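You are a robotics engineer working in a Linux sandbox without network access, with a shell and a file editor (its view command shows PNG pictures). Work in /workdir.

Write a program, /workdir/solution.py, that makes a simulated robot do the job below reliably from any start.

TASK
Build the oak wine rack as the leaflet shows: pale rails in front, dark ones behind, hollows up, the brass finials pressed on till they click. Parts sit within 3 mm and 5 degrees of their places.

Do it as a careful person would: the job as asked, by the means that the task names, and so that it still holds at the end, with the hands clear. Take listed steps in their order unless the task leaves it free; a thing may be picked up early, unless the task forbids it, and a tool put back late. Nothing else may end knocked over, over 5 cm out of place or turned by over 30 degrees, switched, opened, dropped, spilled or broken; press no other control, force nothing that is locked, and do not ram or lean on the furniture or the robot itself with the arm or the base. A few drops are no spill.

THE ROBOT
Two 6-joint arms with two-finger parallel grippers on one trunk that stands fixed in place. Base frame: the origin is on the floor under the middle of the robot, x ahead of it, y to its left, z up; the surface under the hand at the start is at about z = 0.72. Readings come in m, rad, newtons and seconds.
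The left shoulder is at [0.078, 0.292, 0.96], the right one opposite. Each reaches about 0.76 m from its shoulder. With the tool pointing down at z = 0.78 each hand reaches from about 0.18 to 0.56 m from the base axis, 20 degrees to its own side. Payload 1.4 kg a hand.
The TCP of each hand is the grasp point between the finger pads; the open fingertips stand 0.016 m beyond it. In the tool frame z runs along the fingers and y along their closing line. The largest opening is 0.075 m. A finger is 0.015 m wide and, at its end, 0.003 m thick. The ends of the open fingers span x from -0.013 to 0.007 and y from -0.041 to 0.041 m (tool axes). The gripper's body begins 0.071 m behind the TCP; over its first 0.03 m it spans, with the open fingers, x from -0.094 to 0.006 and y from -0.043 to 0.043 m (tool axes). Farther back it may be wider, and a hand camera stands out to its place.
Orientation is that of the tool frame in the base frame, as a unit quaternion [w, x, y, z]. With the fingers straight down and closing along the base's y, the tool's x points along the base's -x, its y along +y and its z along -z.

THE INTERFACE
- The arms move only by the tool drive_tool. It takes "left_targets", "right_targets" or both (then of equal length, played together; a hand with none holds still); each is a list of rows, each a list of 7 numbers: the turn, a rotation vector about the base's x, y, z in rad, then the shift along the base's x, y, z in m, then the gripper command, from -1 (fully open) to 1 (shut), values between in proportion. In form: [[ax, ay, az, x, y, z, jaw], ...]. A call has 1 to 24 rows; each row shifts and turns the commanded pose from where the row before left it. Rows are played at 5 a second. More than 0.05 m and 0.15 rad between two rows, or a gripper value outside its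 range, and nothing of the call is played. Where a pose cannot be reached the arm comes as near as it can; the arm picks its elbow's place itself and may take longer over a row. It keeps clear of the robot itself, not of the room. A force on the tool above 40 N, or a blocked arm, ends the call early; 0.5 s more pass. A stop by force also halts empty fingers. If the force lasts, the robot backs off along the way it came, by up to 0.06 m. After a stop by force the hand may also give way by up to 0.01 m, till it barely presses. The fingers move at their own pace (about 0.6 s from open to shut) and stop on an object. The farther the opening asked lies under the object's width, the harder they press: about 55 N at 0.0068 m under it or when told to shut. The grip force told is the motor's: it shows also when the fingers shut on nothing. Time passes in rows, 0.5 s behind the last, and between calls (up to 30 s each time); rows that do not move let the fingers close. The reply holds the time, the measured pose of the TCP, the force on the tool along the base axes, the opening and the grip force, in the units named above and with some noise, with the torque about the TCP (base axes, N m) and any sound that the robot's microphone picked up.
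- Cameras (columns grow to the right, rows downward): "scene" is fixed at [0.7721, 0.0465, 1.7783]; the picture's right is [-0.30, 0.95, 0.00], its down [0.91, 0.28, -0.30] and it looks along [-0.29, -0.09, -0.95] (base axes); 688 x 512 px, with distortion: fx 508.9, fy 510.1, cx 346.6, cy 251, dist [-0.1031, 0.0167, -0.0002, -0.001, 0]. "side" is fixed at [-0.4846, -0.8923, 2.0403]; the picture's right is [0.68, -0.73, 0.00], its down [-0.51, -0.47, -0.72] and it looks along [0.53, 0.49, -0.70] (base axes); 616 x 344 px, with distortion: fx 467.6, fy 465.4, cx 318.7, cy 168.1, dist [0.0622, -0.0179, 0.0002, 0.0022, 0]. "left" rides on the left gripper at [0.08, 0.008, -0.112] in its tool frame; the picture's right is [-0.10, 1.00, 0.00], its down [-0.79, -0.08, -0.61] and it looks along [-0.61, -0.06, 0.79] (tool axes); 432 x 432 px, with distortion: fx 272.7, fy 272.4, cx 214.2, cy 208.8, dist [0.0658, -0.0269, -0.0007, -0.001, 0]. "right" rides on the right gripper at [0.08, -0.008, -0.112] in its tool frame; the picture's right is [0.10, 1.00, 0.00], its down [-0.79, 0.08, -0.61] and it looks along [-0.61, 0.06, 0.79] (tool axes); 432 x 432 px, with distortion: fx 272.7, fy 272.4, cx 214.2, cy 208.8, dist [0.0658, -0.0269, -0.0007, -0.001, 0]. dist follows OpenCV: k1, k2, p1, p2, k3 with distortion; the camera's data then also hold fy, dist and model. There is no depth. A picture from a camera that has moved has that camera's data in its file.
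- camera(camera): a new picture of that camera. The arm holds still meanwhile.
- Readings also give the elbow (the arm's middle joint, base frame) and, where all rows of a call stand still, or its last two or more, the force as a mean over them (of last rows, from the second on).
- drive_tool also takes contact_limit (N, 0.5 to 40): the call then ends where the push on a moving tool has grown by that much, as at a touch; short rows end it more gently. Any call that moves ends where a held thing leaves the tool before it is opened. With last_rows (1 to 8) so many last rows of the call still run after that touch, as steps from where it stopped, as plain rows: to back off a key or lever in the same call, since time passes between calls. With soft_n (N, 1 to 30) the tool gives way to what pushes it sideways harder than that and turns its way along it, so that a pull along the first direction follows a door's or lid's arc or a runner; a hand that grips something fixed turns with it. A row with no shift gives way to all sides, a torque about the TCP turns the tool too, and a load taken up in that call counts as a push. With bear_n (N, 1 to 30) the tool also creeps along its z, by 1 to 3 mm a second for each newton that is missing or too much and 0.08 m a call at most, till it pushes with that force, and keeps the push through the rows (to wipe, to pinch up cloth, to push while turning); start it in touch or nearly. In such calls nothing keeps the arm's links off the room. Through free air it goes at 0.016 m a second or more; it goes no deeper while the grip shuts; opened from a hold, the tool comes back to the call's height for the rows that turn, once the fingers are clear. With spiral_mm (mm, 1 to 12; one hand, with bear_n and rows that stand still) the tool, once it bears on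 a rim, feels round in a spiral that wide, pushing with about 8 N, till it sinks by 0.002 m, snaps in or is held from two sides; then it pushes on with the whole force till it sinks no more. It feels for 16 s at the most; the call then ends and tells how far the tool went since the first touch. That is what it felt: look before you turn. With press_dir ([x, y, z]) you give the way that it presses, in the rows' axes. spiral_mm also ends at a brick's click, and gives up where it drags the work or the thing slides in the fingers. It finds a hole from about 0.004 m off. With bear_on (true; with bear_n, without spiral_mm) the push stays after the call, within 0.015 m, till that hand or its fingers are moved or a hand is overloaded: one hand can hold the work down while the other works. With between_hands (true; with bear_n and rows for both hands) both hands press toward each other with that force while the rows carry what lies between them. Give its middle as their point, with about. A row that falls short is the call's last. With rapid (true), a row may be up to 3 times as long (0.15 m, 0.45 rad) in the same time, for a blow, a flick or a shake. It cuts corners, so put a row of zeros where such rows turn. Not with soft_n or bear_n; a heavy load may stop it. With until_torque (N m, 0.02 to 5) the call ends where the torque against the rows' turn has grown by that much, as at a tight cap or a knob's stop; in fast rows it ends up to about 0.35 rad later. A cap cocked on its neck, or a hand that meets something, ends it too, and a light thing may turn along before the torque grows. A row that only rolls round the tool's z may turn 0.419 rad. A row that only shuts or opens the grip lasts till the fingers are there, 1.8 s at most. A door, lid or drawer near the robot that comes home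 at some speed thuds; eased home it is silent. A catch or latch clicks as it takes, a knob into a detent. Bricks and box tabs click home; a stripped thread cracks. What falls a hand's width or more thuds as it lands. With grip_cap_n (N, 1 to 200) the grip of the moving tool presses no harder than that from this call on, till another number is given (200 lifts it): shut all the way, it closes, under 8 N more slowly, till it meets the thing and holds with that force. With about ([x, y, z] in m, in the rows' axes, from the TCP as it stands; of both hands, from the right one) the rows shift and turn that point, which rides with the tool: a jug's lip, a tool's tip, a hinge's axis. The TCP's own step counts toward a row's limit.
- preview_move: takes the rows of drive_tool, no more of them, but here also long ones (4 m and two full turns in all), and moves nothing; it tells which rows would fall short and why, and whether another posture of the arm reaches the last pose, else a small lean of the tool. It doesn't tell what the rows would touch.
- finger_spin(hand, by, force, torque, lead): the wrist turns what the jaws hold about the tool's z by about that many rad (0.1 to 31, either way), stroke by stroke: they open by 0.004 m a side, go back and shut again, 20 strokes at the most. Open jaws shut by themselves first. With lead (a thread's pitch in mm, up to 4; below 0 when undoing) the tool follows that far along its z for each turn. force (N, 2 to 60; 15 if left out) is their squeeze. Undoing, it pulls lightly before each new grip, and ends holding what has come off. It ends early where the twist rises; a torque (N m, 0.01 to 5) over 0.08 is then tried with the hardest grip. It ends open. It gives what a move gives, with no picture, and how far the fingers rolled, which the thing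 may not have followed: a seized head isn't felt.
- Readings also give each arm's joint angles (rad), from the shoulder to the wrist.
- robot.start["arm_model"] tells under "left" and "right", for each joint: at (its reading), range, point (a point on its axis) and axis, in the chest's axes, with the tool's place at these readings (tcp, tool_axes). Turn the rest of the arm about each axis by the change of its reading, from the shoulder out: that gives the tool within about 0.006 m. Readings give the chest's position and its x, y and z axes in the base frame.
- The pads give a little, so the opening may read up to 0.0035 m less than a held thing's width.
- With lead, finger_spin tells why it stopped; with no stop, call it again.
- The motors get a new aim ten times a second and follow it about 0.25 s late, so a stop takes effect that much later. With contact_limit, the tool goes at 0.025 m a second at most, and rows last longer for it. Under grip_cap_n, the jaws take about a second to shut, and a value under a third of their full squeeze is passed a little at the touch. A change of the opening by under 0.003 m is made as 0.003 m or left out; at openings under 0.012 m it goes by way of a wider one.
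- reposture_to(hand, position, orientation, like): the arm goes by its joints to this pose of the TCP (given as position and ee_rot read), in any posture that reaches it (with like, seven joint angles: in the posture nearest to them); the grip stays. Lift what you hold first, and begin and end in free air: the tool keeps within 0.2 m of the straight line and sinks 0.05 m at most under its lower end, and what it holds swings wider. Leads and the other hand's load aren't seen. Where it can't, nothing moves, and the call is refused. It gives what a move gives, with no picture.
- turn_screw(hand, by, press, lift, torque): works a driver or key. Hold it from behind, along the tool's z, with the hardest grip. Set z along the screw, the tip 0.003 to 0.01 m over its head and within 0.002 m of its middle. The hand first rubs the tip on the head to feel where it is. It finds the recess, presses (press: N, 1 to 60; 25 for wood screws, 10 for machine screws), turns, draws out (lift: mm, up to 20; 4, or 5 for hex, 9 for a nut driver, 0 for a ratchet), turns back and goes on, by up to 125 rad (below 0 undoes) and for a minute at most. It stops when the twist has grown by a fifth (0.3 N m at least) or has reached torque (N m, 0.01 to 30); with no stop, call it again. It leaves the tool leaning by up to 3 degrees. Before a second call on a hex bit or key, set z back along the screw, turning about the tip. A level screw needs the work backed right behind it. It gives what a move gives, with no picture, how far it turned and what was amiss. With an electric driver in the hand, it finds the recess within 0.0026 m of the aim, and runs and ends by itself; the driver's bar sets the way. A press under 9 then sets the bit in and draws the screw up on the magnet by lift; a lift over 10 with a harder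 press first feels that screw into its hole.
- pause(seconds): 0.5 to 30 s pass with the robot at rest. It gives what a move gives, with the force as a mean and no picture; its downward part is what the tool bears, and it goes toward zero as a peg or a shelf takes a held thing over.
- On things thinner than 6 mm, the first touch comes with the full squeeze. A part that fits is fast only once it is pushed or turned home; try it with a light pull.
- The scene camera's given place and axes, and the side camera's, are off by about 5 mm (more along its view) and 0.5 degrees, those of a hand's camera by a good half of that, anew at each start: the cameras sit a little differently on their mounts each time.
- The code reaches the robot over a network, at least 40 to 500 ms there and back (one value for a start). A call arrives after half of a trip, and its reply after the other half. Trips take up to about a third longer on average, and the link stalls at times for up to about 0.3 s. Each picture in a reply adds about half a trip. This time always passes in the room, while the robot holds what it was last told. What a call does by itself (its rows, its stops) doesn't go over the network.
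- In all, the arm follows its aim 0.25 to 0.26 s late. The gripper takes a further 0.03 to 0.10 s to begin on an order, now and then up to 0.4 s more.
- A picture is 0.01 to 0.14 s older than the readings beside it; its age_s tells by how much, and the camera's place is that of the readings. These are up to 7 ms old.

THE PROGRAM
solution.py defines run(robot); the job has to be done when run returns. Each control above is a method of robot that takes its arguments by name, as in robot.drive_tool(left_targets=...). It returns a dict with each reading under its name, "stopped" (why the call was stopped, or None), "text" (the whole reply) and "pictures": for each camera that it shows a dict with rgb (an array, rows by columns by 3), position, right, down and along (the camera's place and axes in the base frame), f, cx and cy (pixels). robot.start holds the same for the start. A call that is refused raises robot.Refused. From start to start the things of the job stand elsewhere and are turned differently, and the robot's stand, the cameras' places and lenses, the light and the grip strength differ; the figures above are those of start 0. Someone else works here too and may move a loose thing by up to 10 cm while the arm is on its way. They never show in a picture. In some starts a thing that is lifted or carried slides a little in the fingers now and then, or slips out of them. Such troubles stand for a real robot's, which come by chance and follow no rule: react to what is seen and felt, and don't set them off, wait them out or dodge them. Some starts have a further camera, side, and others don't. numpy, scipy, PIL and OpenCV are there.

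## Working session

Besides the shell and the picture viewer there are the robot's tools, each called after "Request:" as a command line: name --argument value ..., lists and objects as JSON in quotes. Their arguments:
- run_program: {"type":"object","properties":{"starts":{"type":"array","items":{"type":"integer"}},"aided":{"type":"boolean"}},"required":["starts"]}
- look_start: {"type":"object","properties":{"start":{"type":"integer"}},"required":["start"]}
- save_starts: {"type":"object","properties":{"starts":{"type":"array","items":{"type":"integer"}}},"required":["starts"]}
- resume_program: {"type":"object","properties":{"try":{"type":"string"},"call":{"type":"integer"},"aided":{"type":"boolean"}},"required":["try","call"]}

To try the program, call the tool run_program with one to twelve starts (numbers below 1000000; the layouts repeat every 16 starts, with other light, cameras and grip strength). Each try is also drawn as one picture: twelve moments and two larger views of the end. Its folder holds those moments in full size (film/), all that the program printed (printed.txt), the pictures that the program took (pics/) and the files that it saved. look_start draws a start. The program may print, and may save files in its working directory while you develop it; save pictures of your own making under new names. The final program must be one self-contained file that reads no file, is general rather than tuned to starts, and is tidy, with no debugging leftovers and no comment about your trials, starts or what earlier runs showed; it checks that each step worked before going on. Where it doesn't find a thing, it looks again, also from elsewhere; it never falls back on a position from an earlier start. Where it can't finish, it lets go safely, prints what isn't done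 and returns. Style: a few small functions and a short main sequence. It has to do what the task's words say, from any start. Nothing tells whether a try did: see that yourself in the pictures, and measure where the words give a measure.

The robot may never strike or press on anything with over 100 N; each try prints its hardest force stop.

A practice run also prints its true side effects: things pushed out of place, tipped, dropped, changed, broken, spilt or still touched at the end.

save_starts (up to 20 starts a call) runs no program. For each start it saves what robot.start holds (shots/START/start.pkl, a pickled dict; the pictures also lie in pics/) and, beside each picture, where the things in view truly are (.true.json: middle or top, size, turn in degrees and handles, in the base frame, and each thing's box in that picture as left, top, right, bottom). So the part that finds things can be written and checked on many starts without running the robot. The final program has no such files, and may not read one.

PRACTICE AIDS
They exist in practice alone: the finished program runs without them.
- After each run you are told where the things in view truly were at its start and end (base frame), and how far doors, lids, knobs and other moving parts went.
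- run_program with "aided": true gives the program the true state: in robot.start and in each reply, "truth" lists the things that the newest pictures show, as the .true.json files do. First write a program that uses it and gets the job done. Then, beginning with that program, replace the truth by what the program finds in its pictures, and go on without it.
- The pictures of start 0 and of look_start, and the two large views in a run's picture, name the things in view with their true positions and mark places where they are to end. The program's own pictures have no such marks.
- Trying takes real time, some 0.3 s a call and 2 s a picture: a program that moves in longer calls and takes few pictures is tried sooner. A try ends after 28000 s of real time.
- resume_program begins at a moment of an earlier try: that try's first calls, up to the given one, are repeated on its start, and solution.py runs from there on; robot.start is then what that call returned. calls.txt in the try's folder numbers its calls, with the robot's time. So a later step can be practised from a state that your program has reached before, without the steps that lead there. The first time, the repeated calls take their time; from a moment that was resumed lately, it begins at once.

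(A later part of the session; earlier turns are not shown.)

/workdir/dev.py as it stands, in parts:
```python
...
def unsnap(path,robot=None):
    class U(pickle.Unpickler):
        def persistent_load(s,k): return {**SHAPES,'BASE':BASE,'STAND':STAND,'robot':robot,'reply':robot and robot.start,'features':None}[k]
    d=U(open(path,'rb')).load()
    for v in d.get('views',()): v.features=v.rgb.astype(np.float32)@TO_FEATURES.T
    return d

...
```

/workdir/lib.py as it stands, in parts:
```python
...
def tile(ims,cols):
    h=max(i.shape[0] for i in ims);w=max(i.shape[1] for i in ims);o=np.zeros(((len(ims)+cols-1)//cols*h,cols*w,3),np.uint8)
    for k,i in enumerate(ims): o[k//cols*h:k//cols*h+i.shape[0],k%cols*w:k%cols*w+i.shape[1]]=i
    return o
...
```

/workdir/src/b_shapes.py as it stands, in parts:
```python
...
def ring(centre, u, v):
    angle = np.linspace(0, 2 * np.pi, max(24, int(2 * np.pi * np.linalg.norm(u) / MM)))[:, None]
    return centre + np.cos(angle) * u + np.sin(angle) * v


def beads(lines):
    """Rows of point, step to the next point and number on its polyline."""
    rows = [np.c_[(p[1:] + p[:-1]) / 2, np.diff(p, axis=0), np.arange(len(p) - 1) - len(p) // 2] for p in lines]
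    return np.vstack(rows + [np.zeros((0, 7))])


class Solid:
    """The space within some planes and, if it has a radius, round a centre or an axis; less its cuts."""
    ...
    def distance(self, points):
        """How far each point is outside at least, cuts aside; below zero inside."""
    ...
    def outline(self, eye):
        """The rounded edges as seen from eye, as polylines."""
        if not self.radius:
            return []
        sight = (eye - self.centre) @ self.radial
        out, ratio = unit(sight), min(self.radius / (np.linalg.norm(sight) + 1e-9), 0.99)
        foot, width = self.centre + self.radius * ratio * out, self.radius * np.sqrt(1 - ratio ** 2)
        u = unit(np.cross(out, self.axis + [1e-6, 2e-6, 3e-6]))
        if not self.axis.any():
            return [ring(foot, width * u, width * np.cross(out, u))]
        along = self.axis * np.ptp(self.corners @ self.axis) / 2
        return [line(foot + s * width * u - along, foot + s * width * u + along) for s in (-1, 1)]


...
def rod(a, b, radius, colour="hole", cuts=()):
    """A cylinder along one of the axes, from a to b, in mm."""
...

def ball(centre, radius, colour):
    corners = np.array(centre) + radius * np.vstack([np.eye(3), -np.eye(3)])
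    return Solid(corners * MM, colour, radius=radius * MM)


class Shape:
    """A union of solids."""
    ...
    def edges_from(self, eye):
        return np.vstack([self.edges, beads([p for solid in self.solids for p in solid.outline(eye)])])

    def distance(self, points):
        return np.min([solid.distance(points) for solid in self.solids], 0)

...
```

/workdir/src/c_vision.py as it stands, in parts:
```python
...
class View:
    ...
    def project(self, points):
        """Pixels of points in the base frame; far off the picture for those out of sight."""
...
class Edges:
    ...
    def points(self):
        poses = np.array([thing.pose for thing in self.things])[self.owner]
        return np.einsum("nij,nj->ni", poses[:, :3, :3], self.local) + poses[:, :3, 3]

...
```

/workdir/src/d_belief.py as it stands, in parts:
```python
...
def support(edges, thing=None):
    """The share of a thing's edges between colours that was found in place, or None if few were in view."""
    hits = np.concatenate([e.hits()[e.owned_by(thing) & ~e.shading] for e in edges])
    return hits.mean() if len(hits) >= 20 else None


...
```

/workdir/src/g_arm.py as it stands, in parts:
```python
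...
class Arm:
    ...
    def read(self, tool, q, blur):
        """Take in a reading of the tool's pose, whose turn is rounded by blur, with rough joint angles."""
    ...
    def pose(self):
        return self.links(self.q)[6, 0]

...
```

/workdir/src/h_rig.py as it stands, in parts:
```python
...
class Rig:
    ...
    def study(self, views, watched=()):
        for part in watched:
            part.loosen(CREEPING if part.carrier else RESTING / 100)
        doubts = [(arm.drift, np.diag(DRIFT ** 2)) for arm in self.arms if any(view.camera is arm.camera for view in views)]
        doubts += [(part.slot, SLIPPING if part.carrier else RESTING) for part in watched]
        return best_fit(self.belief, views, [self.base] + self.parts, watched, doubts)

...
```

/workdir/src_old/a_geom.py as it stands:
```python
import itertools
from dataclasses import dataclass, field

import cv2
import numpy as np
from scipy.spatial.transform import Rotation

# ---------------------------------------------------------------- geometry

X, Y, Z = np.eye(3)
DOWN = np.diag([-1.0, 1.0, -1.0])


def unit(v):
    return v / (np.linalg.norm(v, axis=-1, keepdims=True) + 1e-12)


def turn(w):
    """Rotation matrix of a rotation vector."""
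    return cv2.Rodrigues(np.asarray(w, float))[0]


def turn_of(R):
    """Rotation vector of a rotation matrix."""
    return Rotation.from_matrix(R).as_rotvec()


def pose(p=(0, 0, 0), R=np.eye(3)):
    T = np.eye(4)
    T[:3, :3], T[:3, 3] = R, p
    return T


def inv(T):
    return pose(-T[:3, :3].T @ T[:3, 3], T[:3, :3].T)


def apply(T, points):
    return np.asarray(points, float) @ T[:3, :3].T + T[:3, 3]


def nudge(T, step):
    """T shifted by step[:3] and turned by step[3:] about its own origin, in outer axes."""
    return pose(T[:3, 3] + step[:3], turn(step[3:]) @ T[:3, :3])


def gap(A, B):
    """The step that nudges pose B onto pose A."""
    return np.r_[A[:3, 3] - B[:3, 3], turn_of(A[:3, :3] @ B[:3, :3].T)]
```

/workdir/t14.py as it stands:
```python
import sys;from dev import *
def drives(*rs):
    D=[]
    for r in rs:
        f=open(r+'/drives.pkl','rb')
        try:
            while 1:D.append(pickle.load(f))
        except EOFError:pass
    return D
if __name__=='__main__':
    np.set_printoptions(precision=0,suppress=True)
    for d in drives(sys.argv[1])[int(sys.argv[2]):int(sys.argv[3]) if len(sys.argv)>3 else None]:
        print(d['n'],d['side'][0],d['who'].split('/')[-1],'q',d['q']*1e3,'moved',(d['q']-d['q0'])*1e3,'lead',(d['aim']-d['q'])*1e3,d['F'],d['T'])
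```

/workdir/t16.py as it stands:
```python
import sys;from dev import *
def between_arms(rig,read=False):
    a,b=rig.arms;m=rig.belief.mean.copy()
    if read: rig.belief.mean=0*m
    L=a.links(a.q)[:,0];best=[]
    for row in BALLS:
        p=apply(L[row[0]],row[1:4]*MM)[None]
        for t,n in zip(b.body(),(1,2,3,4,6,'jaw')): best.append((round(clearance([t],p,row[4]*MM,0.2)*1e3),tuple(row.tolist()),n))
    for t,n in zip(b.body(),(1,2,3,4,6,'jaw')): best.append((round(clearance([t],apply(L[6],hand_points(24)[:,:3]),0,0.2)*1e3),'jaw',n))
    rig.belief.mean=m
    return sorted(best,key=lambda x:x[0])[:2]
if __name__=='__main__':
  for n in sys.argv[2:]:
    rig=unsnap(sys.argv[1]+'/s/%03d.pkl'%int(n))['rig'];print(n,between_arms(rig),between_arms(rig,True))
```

View /workdir/v/a.png

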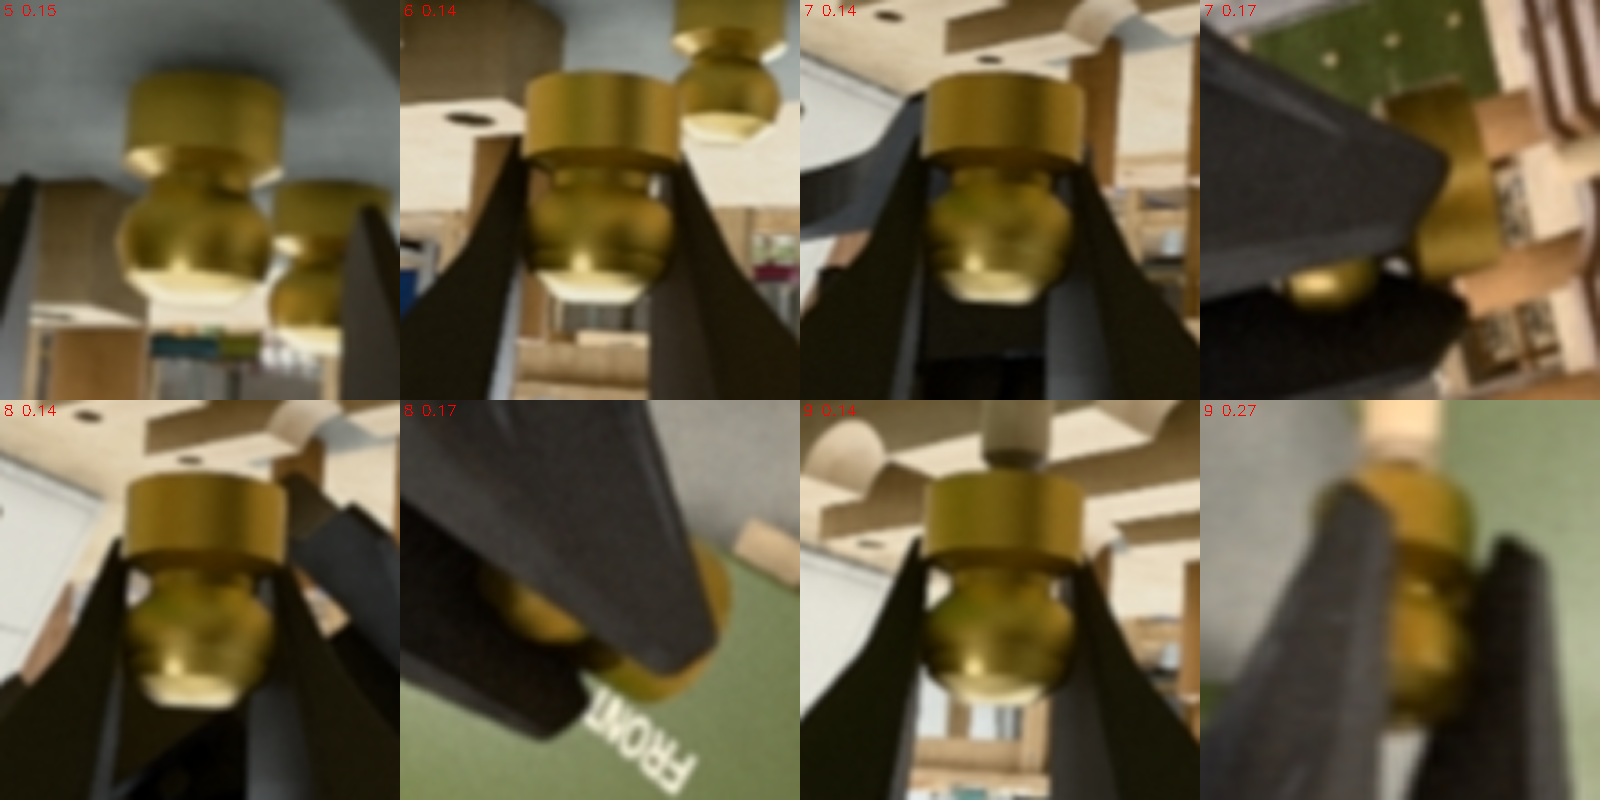

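```bash
cd /workdir && OMP_NUM_THREADS=1 python3 t14.py runs/012_start0 7 | cut -c1-220;  OMP_NUM_THREADS=1 python3 t16.py runs/012_start0 9; python3 - <<'E'
p='src/b_shapes.py';s=open(p).read()
s=s.replace('''def ball(centre, radius, colour):
    corners = np.array(centre) + radius * np.vstack([np.eye(3), -np.eye(3)])
    return Solid(corners * MM, colour, radius=radius * MM)
''','''def ball(centre, radius, colour, top=None):
    """A ball, in mm, with its top cut flat if that is given."""
    centre, radius = np.array(centre) * MM, radius * MM
    corners = centre + radius * np.vstack([np.eye(3), -np.eye(3)])
    if top is None:
        return Solid(corners, colour, radius=radius)
    flat = np.sqrt(radius ** 2 - (top * MM - centre[2]) ** 2)
    return Solid(corners, colour, np.array([[*Z, -top * MM]]), radius, creases=[ring(Z * top * MM, X * flat, Y * flat)])
''')
s=s.replace('''        return np.vstack([self.edges, beads([p for solid in self.solids for p in solid.outline(eye)])])''','''        rounded = [(solid, beads(solid.outline(eye))) for solid in self.solids if solid.radius]
        return np.vstack([self.edges] + [rows[solid.distance(rows[:, :3]) < 1e-4] for solid, rows in rounded])''')
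s=s.replace('''        if not self.radius:
            return []
        sight''','''        sight''')
open(p,'w').write(s)
E
cat > t18.py <<'E'
import sys;from dev import *
from scipy.optimize import minimize
def fin(r1,h1,rn,zc,rb,top): return Shape([rod((0,0,-15),(0,0,h1),r1,'brass',[rod((0,0,-15),(0,0,-5),5.3)]),rod((0,0,h1),(0,0,zc-5),rn,'brass'),ball((0,0,zc),rb,'brass',top)])
P=[float(x) for x in sys.argv[1:]];ims=[]
for n in (4,5,6,7):
    d=unsnap('runs/012_start0/s/%03d.pkl'%n);rig=d['rig'];p=d['watched'][0];V=d['views'][:1];v=V[0]
    for x in rig.parts:
        if x.kind=='finial':x.shape=fin(*P)
    E=rig.study(V,[p]);e=E[0];print(support(E,p))
    c=p.pose[:3,3];px=v.project(c[None])[0].round();h=45;sc=8
    im=cv2.resize(cv2.getRectSubPix(v.rgb[...,::-1].copy(),(2*h+1,2*h+1),tuple(px)),None,fx=sc,fy=sc,interpolation=cv2.INTER_CUBIC)
    for q,f,w in zip(v.project(e.points()),e.found,e.weight):
        Q=lambda q:tuple((((q-px+h+0.5)*sc-0.5)*16).astype(int).tolist())
        cv2.circle(im,Q(q),30,(255,255,0),-1,cv2.LINE_AA,4)
        if w>0:cv2.circle(im,Q(f),24,(0,0,255),-1,cv2.LINE_AA,4)
    ims.append(im[:,100:-100])
cv2.imwrite('v/a.png',tile(ims[:3],3))
E
OMP_NUM_THREADS=1 python3 t18.py 11 -4 6.5 5.5 10.5 14.3
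```

```text
15 r pick q [1141.  657.  316. -250.  -47.  108.] moved [  -5. -104.   -7.  118.    4.   -3.] lead [  0. -22. -12.  12.   5.  -2.] [0.3, 0.6, -2.6] [0.03, -0.05, -0.02]
17 r run q [ 774.  329.  508. -120.   25.   26.] moved [-367. -328.  193.  131.   71.  -82.] lead [ -2. -12.  -2.  15.   7.   2.] [1.3, 1.6, -1.0] [0.01, -0.08, 0.0]
18 l run q [ -192.  1152.  -518.  1318. -1400.   491.] moved [ -649.  1260.  -693.   -79. -1065.  -768.] lead [ -5.  -4.  24. -25. -11. -20.] [0.2, -0.8, 0.8] [0.02, 0.04, -0.03]
21 l run q [ -189.   953.  -182.   934. -1107.  -654.] moved [    3.  -198.   336.  -384.   294. -1144.] lead [-5. 10. -3. -2. 11. -4.] [1.5, 0.6, -0.1] [-0.07, 0.01, -0.01]
25 l watch q [-316.  483.  -59. 1105. -622. 1359.] moved [-128. -470.  123.  172.  485. 2016.] lead [ -2. -15.   2.  11.   9.   8.] [2.6, -0.2, 0.5] [-0.06, 0.02, -0.01]
26 r engage q [ 780.  441.  573. -290.   32.   35.] moved [   7.  116.   61. -172.    7.    9.] lead [  1.  11.  14. -27.   4.   7.] [0.8, -1.1, 0.4] [-0.02, 0.02, 0.01]
35 r engage q [ 778.  450.  550. -260.   37.   39.] moved [ -2.   7. -25.  31.   5.   2.] lead [  3.  15. -19.  11.   1.  11.] [-1.5, -0.6, 0.1] [0.02, -0.02, -0.02]
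38 r settle q [ 778.  457.  543. -274.   37.   31.] moved [  0.   7.  -6. -13.  -0.  -9.] lead [  3.  12. -12. -12.   0.   0.] [-0.8, -1.0, -0.6] [-0.01, 0.03, 0.02]
39 r settle q [ 779.  456.  543. -265.   37.   33.] moved [ 1. -1. -0.  9. -0.  2.] lead [  2.  12. -12.   8.   1.  -2.] [-0.7, -0.4, -1.0] [-0.01, -0.01, -0.04]
42 r run q [ 778.  479.  538. -271.   39.   31.] moved [-1. 23. -4. -5.  2. -3.] lead [ 3. 15. -7. 14. -1.  1.] [-1.6, -0.5, 0.8] [0.01, -0.04, -0.02]
43 r run q [ 778.  485.  538. -273.   37.   32.] moved [ 0.  6. -0. -3. -2.  1.] lead [ 3. 17. -7. 17.  0. -0.] [-1.0, -1.1, 1.1] [-0.02, 0.0, 0.0]
46 r _run_module_as_main q [ 781.  501.  537. -278.   38.   33.] moved [ 3. 15.  1. -3.  1. -0.] lead [-0.  1. -7. 21. -1. -1.] [1.7, 0.6, 2.4] [0.03, 0.0, -0.01]
47 r _run_module_as_main q [ 779.  503.  538. -273.   42.   33.] moved [-2.  3.  0.  4.  4.  0.] lead [ 2. -2. -7. 17. -5. -2.] [0.3, 0.7, 6.7] [0.01, -0.02, -0.02]
48 r _run_module_as_main q [ 778.  507.  534. -262.   46.   31.] moved [-0.  4. -4. 11.  4. -2.] lead [ 2. -5. -3.  5. -8.  0.] [0.2, 2.5, 12.4] [-0.02, 0.01, -0.02]
50 r _run_module_as_main q [ 780.  500.  532. -281.   38.   28.] moved [  2.  -7.  -2. -19.  -8.  -4.] lead [ 0.  1.  1. -3.  2.  2.] [-0.2, 0.2, 0.2] [-0.03, 0.04, 0.01]
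9 [(30, 'jaw', 'jaw'), (43, 'jaw', 3)] [(24, 'jaw', 'jaw'), (41, 'jaw', 3)]
0.723404255319149
0.72
0.9655172413793104
None
```

View /workdir/v/a.png

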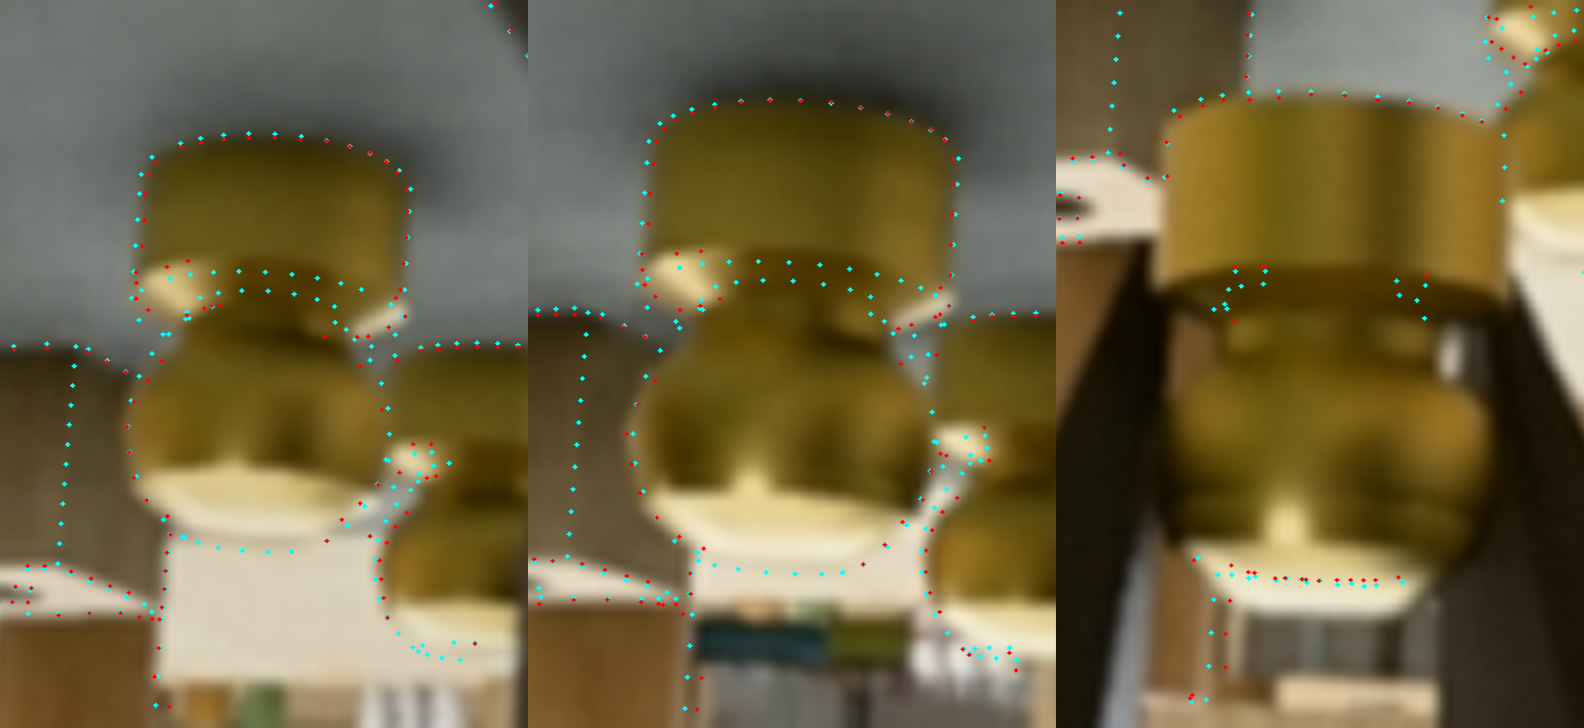

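```bash
cd /workdir && ls && wc -l src/*
```

```text
__pycache__
dev.py
dev0.py
dv.py
exp_direct.py
fits.pkl
fits2.pkl
geo_fit.py
kin0.py
lib.py
lib0.py
lv.py
mont.py
pics
runs
shots
solution.py
src
src_old
start0
t1.py
t10.py
t11.py
t12.py
t13.py
t14.py
t15.py
t16.py
t17.py
t18.py
t2.py
t3.py
t4.py
t5.py
t6.py
t7.py
t8.py
t9.py
v
   68 src/a_geom.py
  208 src/b_shapes.py
  181 src/c_vision.py
  116 src/d_belief.py
   39 src/e_kit.py
   87 src/f_body.py
  104 src/g_arm.py
  197 src/h_rig.py
  109 src/i_plan.py
  167 src/j_skills.py
 1276 total
```

```bash
cd /workdir && cat src/a_geom.py src/b_shapes.py
```

```text
"""Builds the oak wine rack: three tiers of rails on posts, two side ties and four finials.

The arms are soft and their readings are some degrees off, so every pose comes from the pictures:
a model of the kit is fitted to the edges that the cameras show, and the same fit calibrates the arms.
"""
import functools
import itertools
from dataclasses import dataclass, field

import cv2
import numpy as np
from scipy.spatial import ConvexHull, cKDTree
from scipy.spatial.transform import Rotation

# ---------------------------------------------------------------- geometry

X, Y, Z = np.eye(3)
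DOWN = np.diag([-1.0, 1.0, -1.0])
MM, DEG = 0.001, np.pi / 180


def unit(v):
    return v / (np.linalg.norm(v, axis=-1, keepdims=True) + 1e-12)


def turn(w):
    """Rotation matrix of a rotation vector."""
    return cv2.Rodrigues(np.asarray(w, float))[0]


def turn_of(R):
    """Rotation vector of a rotation matrix."""
    return Rotation.from_matrix(R).as_rotvec()


def pose(p=(0, 0, 0), R=np.eye(3)):
    T = np.eye(4)
    T[:3, :3], T[:3, 3] = R, p
    return T


def inv(T):
    return pose(-T[:3, :3].T @ T[:3, 3], T[:3, :3].T)


def apply(T, points):
    return np.asarray(points, float) @ T[:3, :3].T + T[:3, 3]


def carry(poses, points):
    """The points as each of the poses places them, in one list."""
    return (points @ poses[:, :3, :3].transpose(0, 2, 1) + poses[:, None, :3, 3]).reshape(-1, 3)


def nudge(T, step):
    """T shifted by step[:3] and turned by step[3:] about its own origin, in outer axes."""
    return pose(T[:3, 3] + step[:3], turn(step[3:]) @ T[:3, :3])


def gap(A, B):
    """The step that nudges pose B onto pose A."""
    return np.r_[A[:3, 3] - B[:3, 3], turn_of(A[:3, :3] @ B[:3, :3].T)]


def spread(shift, angle, R=np.eye(3)):
    """Covariance of a pose from its deviations along and about the axes R."""
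    both = np.kron(np.eye(2), R)
    return both @ np.diag(np.r_[np.ones(3) * shift, np.ones(3) * angle] ** 2) @ both.T
# ---------------------------------------------------------------- shapes

PALETTE = {"grey": (140, 140, 135), "green": (112, 132, 72), "pale": (240, 198, 150), "dark": (150, 98, 66),
           "oak": (215, 145, 78), "brass": (225, 180, 75), "table": (212, 178, 125), "hole": (45, 30, 15),
           "black": (45, 43, 43)}


def line(a, b):
    return np.linspace(a, b, max(3, int(np.linalg.norm(np.subtract(b, a)) / MM + 0.37)))


def ring(centre, u, v):
    angle = np.linspace(0, 2 * np.pi, max(24, int(2 * np.pi * np.linalg.norm(u) / MM)))[:, None]
    return centre + np.cos(angle) * u + np.sin(angle) * v


def beads(lines):
    """Rows of point, step to the next point and number on its polyline."""
    rows = [np.c_[(p[1:] + p[:-1]) / 2, np.diff(p, axis=0), np.arange(len(p) - 1) - len(p) // 2] for p in lines]
    return np.vstack(rows + [np.zeros((0, 7))])


class Solid:
    """The space within some planes and, if it has a radius, round a centre or an axis; less its cuts."""

    def __init__(self, corners, colour, planes=np.zeros((0, 4)), radius=0.0, axis=np.zeros(3), creases=(), cuts=()):
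        self.corners, self.colour, self.planes, self.cuts = np.asarray(corners, float), colour, planes, cuts
        self.radius, self.axis, self.creases = radius, axis, creases
        self.centre = (self.corners.min(0) + self.corners.max(0)) / 2
        self.reach = np.linalg.norm(self.corners - self.centre, axis=1).max()
        self.radial = np.eye(3) - np.outer(axis, axis)

    def span(self, origin, rays):
        """Where each ray enters and leaves, and the normal where it enters."""
        near, far, normal = np.full(len(rays), -9.0), np.full(len(rays), 9.0), np.zeros_like(rays)
        if self.radius:
            d, c = rays @ self.radial, (origin - self.centre) @ self.radial
            a, b = (d * d).sum(1) + 1e-12, d @ c
            disc = b * b - a * (c @ c - self.radius ** 2)
            root = np.sqrt(np.maximum(disc, 0))
            near, far = (-b - root) / a, np.where(disc > 0, (root - b) / a, -9.0)
            normal = (c + near[:, None] * d) / self.radius
        if len(self.planes):
            facing = rays @ self.planes[:, :3].T + 1e-12
            t = -(self.planes[:, :3] @ origin + self.planes[:, 3]) / facing
            enter = np.where(facing < 0, t, -9.0)
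            normal = np.where(enter.max(1, keepdims=True) > near[:, None], self.planes[enter.argmax(1), :3], normal)
            near, far = np.maximum(near, enter.max(1)), np.minimum(far, np.where(facing > 0, t, 9.0).min(1))
        return near, far, normal

    def hit(self, origin, rays):
        """Distance, normal and colour of the first surface on each ray."""
        near, far, normal = self.span(origin, rays)
        colour = np.tile(np.array(PALETTE[self.colour], float), (len(rays), 1))
        for cut in self.cuts:
            enter, leave, _ = cut.span(origin, rays)
            inside = (enter < near + 1e-5) & (near < leave)
            near = np.where(inside, leave + 1e-5, near)
            normal[inside] = unit((cut.centre - origin - near[inside, None] * rays[inside]) @ cut.radial)
            colour[inside] = PALETTE[cut.colour]
        return np.where((near < far) & (near > 0), near, np.inf), normal, colour

    def distance(self, points):
        """How far each point is outside at least, cuts aside; below zero inside."""
        outside = points @ self.planes[:, :3].T + self.planes[:, 3]
        if self.radius:
            outside = np.c_[outside, np.linalg.norm((points - self.centre) @ self.radial, axis=1) - self.radius]
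        if self.radius or len(self.planes) == 6:
            return np.minimum(outside.max(1), 0) + np.linalg.norm(np.maximum(outside, 0), axis=1)
        return outside.max(1)

    def hull_points(self):
        if self.axis.any():
            return np.vstack([crease[::4] for crease in self.creases])
        if self.radius:
            return self.centre + self.radius * unit(np.array([d for d in itertools.product((-1, 0, 1), repeat=3) if any(d)]))
        return self.corners

    def outline(self, eye):
        """The rounded edges as seen from eye, as polylines."""
        sight = (eye - self.centre) @ self.radial
        out, ratio = unit(sight), min(self.radius / (np.linalg.norm(sight) + 1e-9), 0.99)
        foot, width = self.centre + self.radius * ratio * out, self.radius * np.sqrt(1 - ratio ** 2)
        u = unit(np.cross(out, self.axis + [1e-6, 2e-6, 3e-6]))
        if not self.axis.any():
            return [ring(foot, width * u, width * np.cross(out, u))]
        along = self.axis * np.ptp(self.corners @ self.axis) / 2
        return [line(foot + s * width * u - along, foot + s * width * u + along) for s in (-1, 1)]


def convex(corners, colour, cuts=()):
    hull = ConvexHull(corners)
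    creases = [line(*hull.points[np.delete(face, k)]) for i, face in enumerate(hull.simplices)
               for k, j in enumerate(hull.neighbors[i])
               if j > i and hull.equations[i, :3] @ hull.equations[j, :3] < 0.999]
    planes = np.unique(hull.equations.round(7) + 0.0, axis=0)
    return Solid(corners, colour, planes, creases=creases, cuts=cuts)


def box(x, y, z, colour, cuts=()):
    """A box between pairs of bounds, in mm."""
    return convex(np.array(list(itertools.product(x, y, z))) * MM, colour, cuts)


def rod(a, b, radius, colour="hole", cuts=()):
    """A cylinder along one of the axes, from a to b, in mm."""
    a, b, radius = np.array(a) * MM, np.array(b) * MM, radius * MM
    axis = unit(b - a)
    u, v = np.roll(axis, 1) * radius, np.roll(axis, 2) * radius
    corners = [end + s * u + t * v for end in (a, b) for s in (-1, 1) for t in (-1, 1)]
    planes = np.array([[*-axis, axis @ a], [*axis, -axis @ b]])
    return Solid(corners, colour, planes, radius, axis, [ring(a, u, v), ring(b, u, v)], cuts)


def ball(centre, radius, colour, top=None):
    """A ball, in mm, with its top cut flat if that is given."""
    centre, radius = np.array(centre) * MM, radius * MM
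    corners = centre + radius * np.vstack([np.eye(3), -np.eye(3)])
    if top is None:
        return Solid(corners, colour, radius=radius)
    flat = np.sqrt(radius ** 2 - (top * MM - centre[2]) ** 2)
    return Solid(corners, colour, np.array([[*Z, -top * MM]]), radius, creases=[ring(Z * top * MM, X * flat, Y * flat)])


class Shape:
    """A union of solids."""

    def __init__(self, solids, lines=()):
        self.solids = solids
        edges = [beads(lines)]
        for solid in solids:
            own = beads(solid.creases)
            for cut in solid.cuts:
                rim = beads(cut.creases)
                own = np.vstack([own[cut.distance(own[:, :3]) > 1e-5], rim[solid.distance(rim[:, :3]) < 1e-5]])
            edges.append(own)
        self.edges = np.vstack(edges)
        self.lows, self.highs = (np.array([f(solid.corners, 0) for solid in solids]) for f in (np.min, np.max))
        self.bounds = np.array(list(itertools.product(*zip(self.lows.min(0), self.highs.max(0)))))

    def edges_from(self, eye):
        rounded = [(solid, beads(solid.outline(eye))) for solid in self.solids if solid.radius]
        return np.vstack([self.edges] + [rows[solid.distance(rows[:, :3]) < 1e-4] for solid, rows in rounded])

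    def distance(self, points):
        return np.min([solid.distance(points) for solid in self.solids], 0)

    def skin(self):
        """Points on the surface, some 7 mm apart; cuts aside."""
        corners, faces = [], []
        for solid in self.solids:
            hull = ConvexHull(solid.hull_points())
            corners.append(hull.points)
            for face in hull.points[hull.simplices]:
                n = int(np.ptp(face, axis=0).max() / (4 * MM)) + 1
                faces.append(np.array([(i, j, n - i - j) for i in range(n + 1) for j in range(n + 1 - i)]) / n @ face)
        points = np.vstack(corners + [self.edges[:, :3]] + faces)
        points = points[self.distance(points) > -0.5 * MM]
        return points[np.unique(np.floor(points / (9 * MM)), axis=0, return_index=True)[1]]


@dataclass(eq=False)
class Thing:
    kind: str
    shape: Shape
    pose: np.ndarray = field(default_factory=pose)
    berth: float = 0.0


def cast(things, origin, rays):
    """Distance, index of the thing, normal and colour of what each ray meets first."""
    dist, index = np.full(len(rays), np.inf), np.full(len(rays), -1)
    normal, colour = np.zeros_like(rays), np.zeros_like(rays)
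    for i, thing in enumerate(things):
        T = thing.pose
        R = T[:3, :3]
        eye, local = apply(inv(T), origin), rays @ R
        for solid in thing.shape.solids:
            sight = solid.centre - eye
            slack = sight @ sight - solid.reach ** 2
            close = np.flatnonzero(local @ sight > (np.sqrt(slack) if slack > 0 else -9))
            if len(close):
                t, n, c = solid.hit(eye, local[close])
                nearer = t < dist[close]
                k = close[nearer]
                dist[k], index[k], normal[k], colour[k] = t[nearer], i, n[nearer] @ R.T, c[nearer]
    return dist, index, normal, colour


def clearance(things, points, radii=0.0, enough=0.02):
    """The least room between the things and balls of these radii round the points, up to enough."""
    least, radii = enough, np.broadcast_to(radii, len(points))
    columns, widest = np.ascontiguousarray(points.T), radii.max()
    first, last = columns.min(1), columns.max(1)
    for thing in things:
        T, slack = thing.pose, widest + max(least, 0) + thing.berth
        corners = apply(T, thing.shape.bounds)
        low, high = corners.min(0) - slack, corners.max(0) + slack
        if (low > last).any() or (high < first).any():
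            continue
        near = np.flatnonzero(((columns > low[:, None]) & (columns < high[:, None])).all(0))
        if len(near):
            local, shape = apply(inv(T), points[near]), thing.shape
            overlap = (shape.lows - slack < local.max(0)).all(1) & (shape.highs + slack > local.min(0)).all(1)
            for k in np.flatnonzero(overlap):
                least = min(least, (shape.solids[k].distance(local) - radii[near]).min() - thing.berth)
    return least
```

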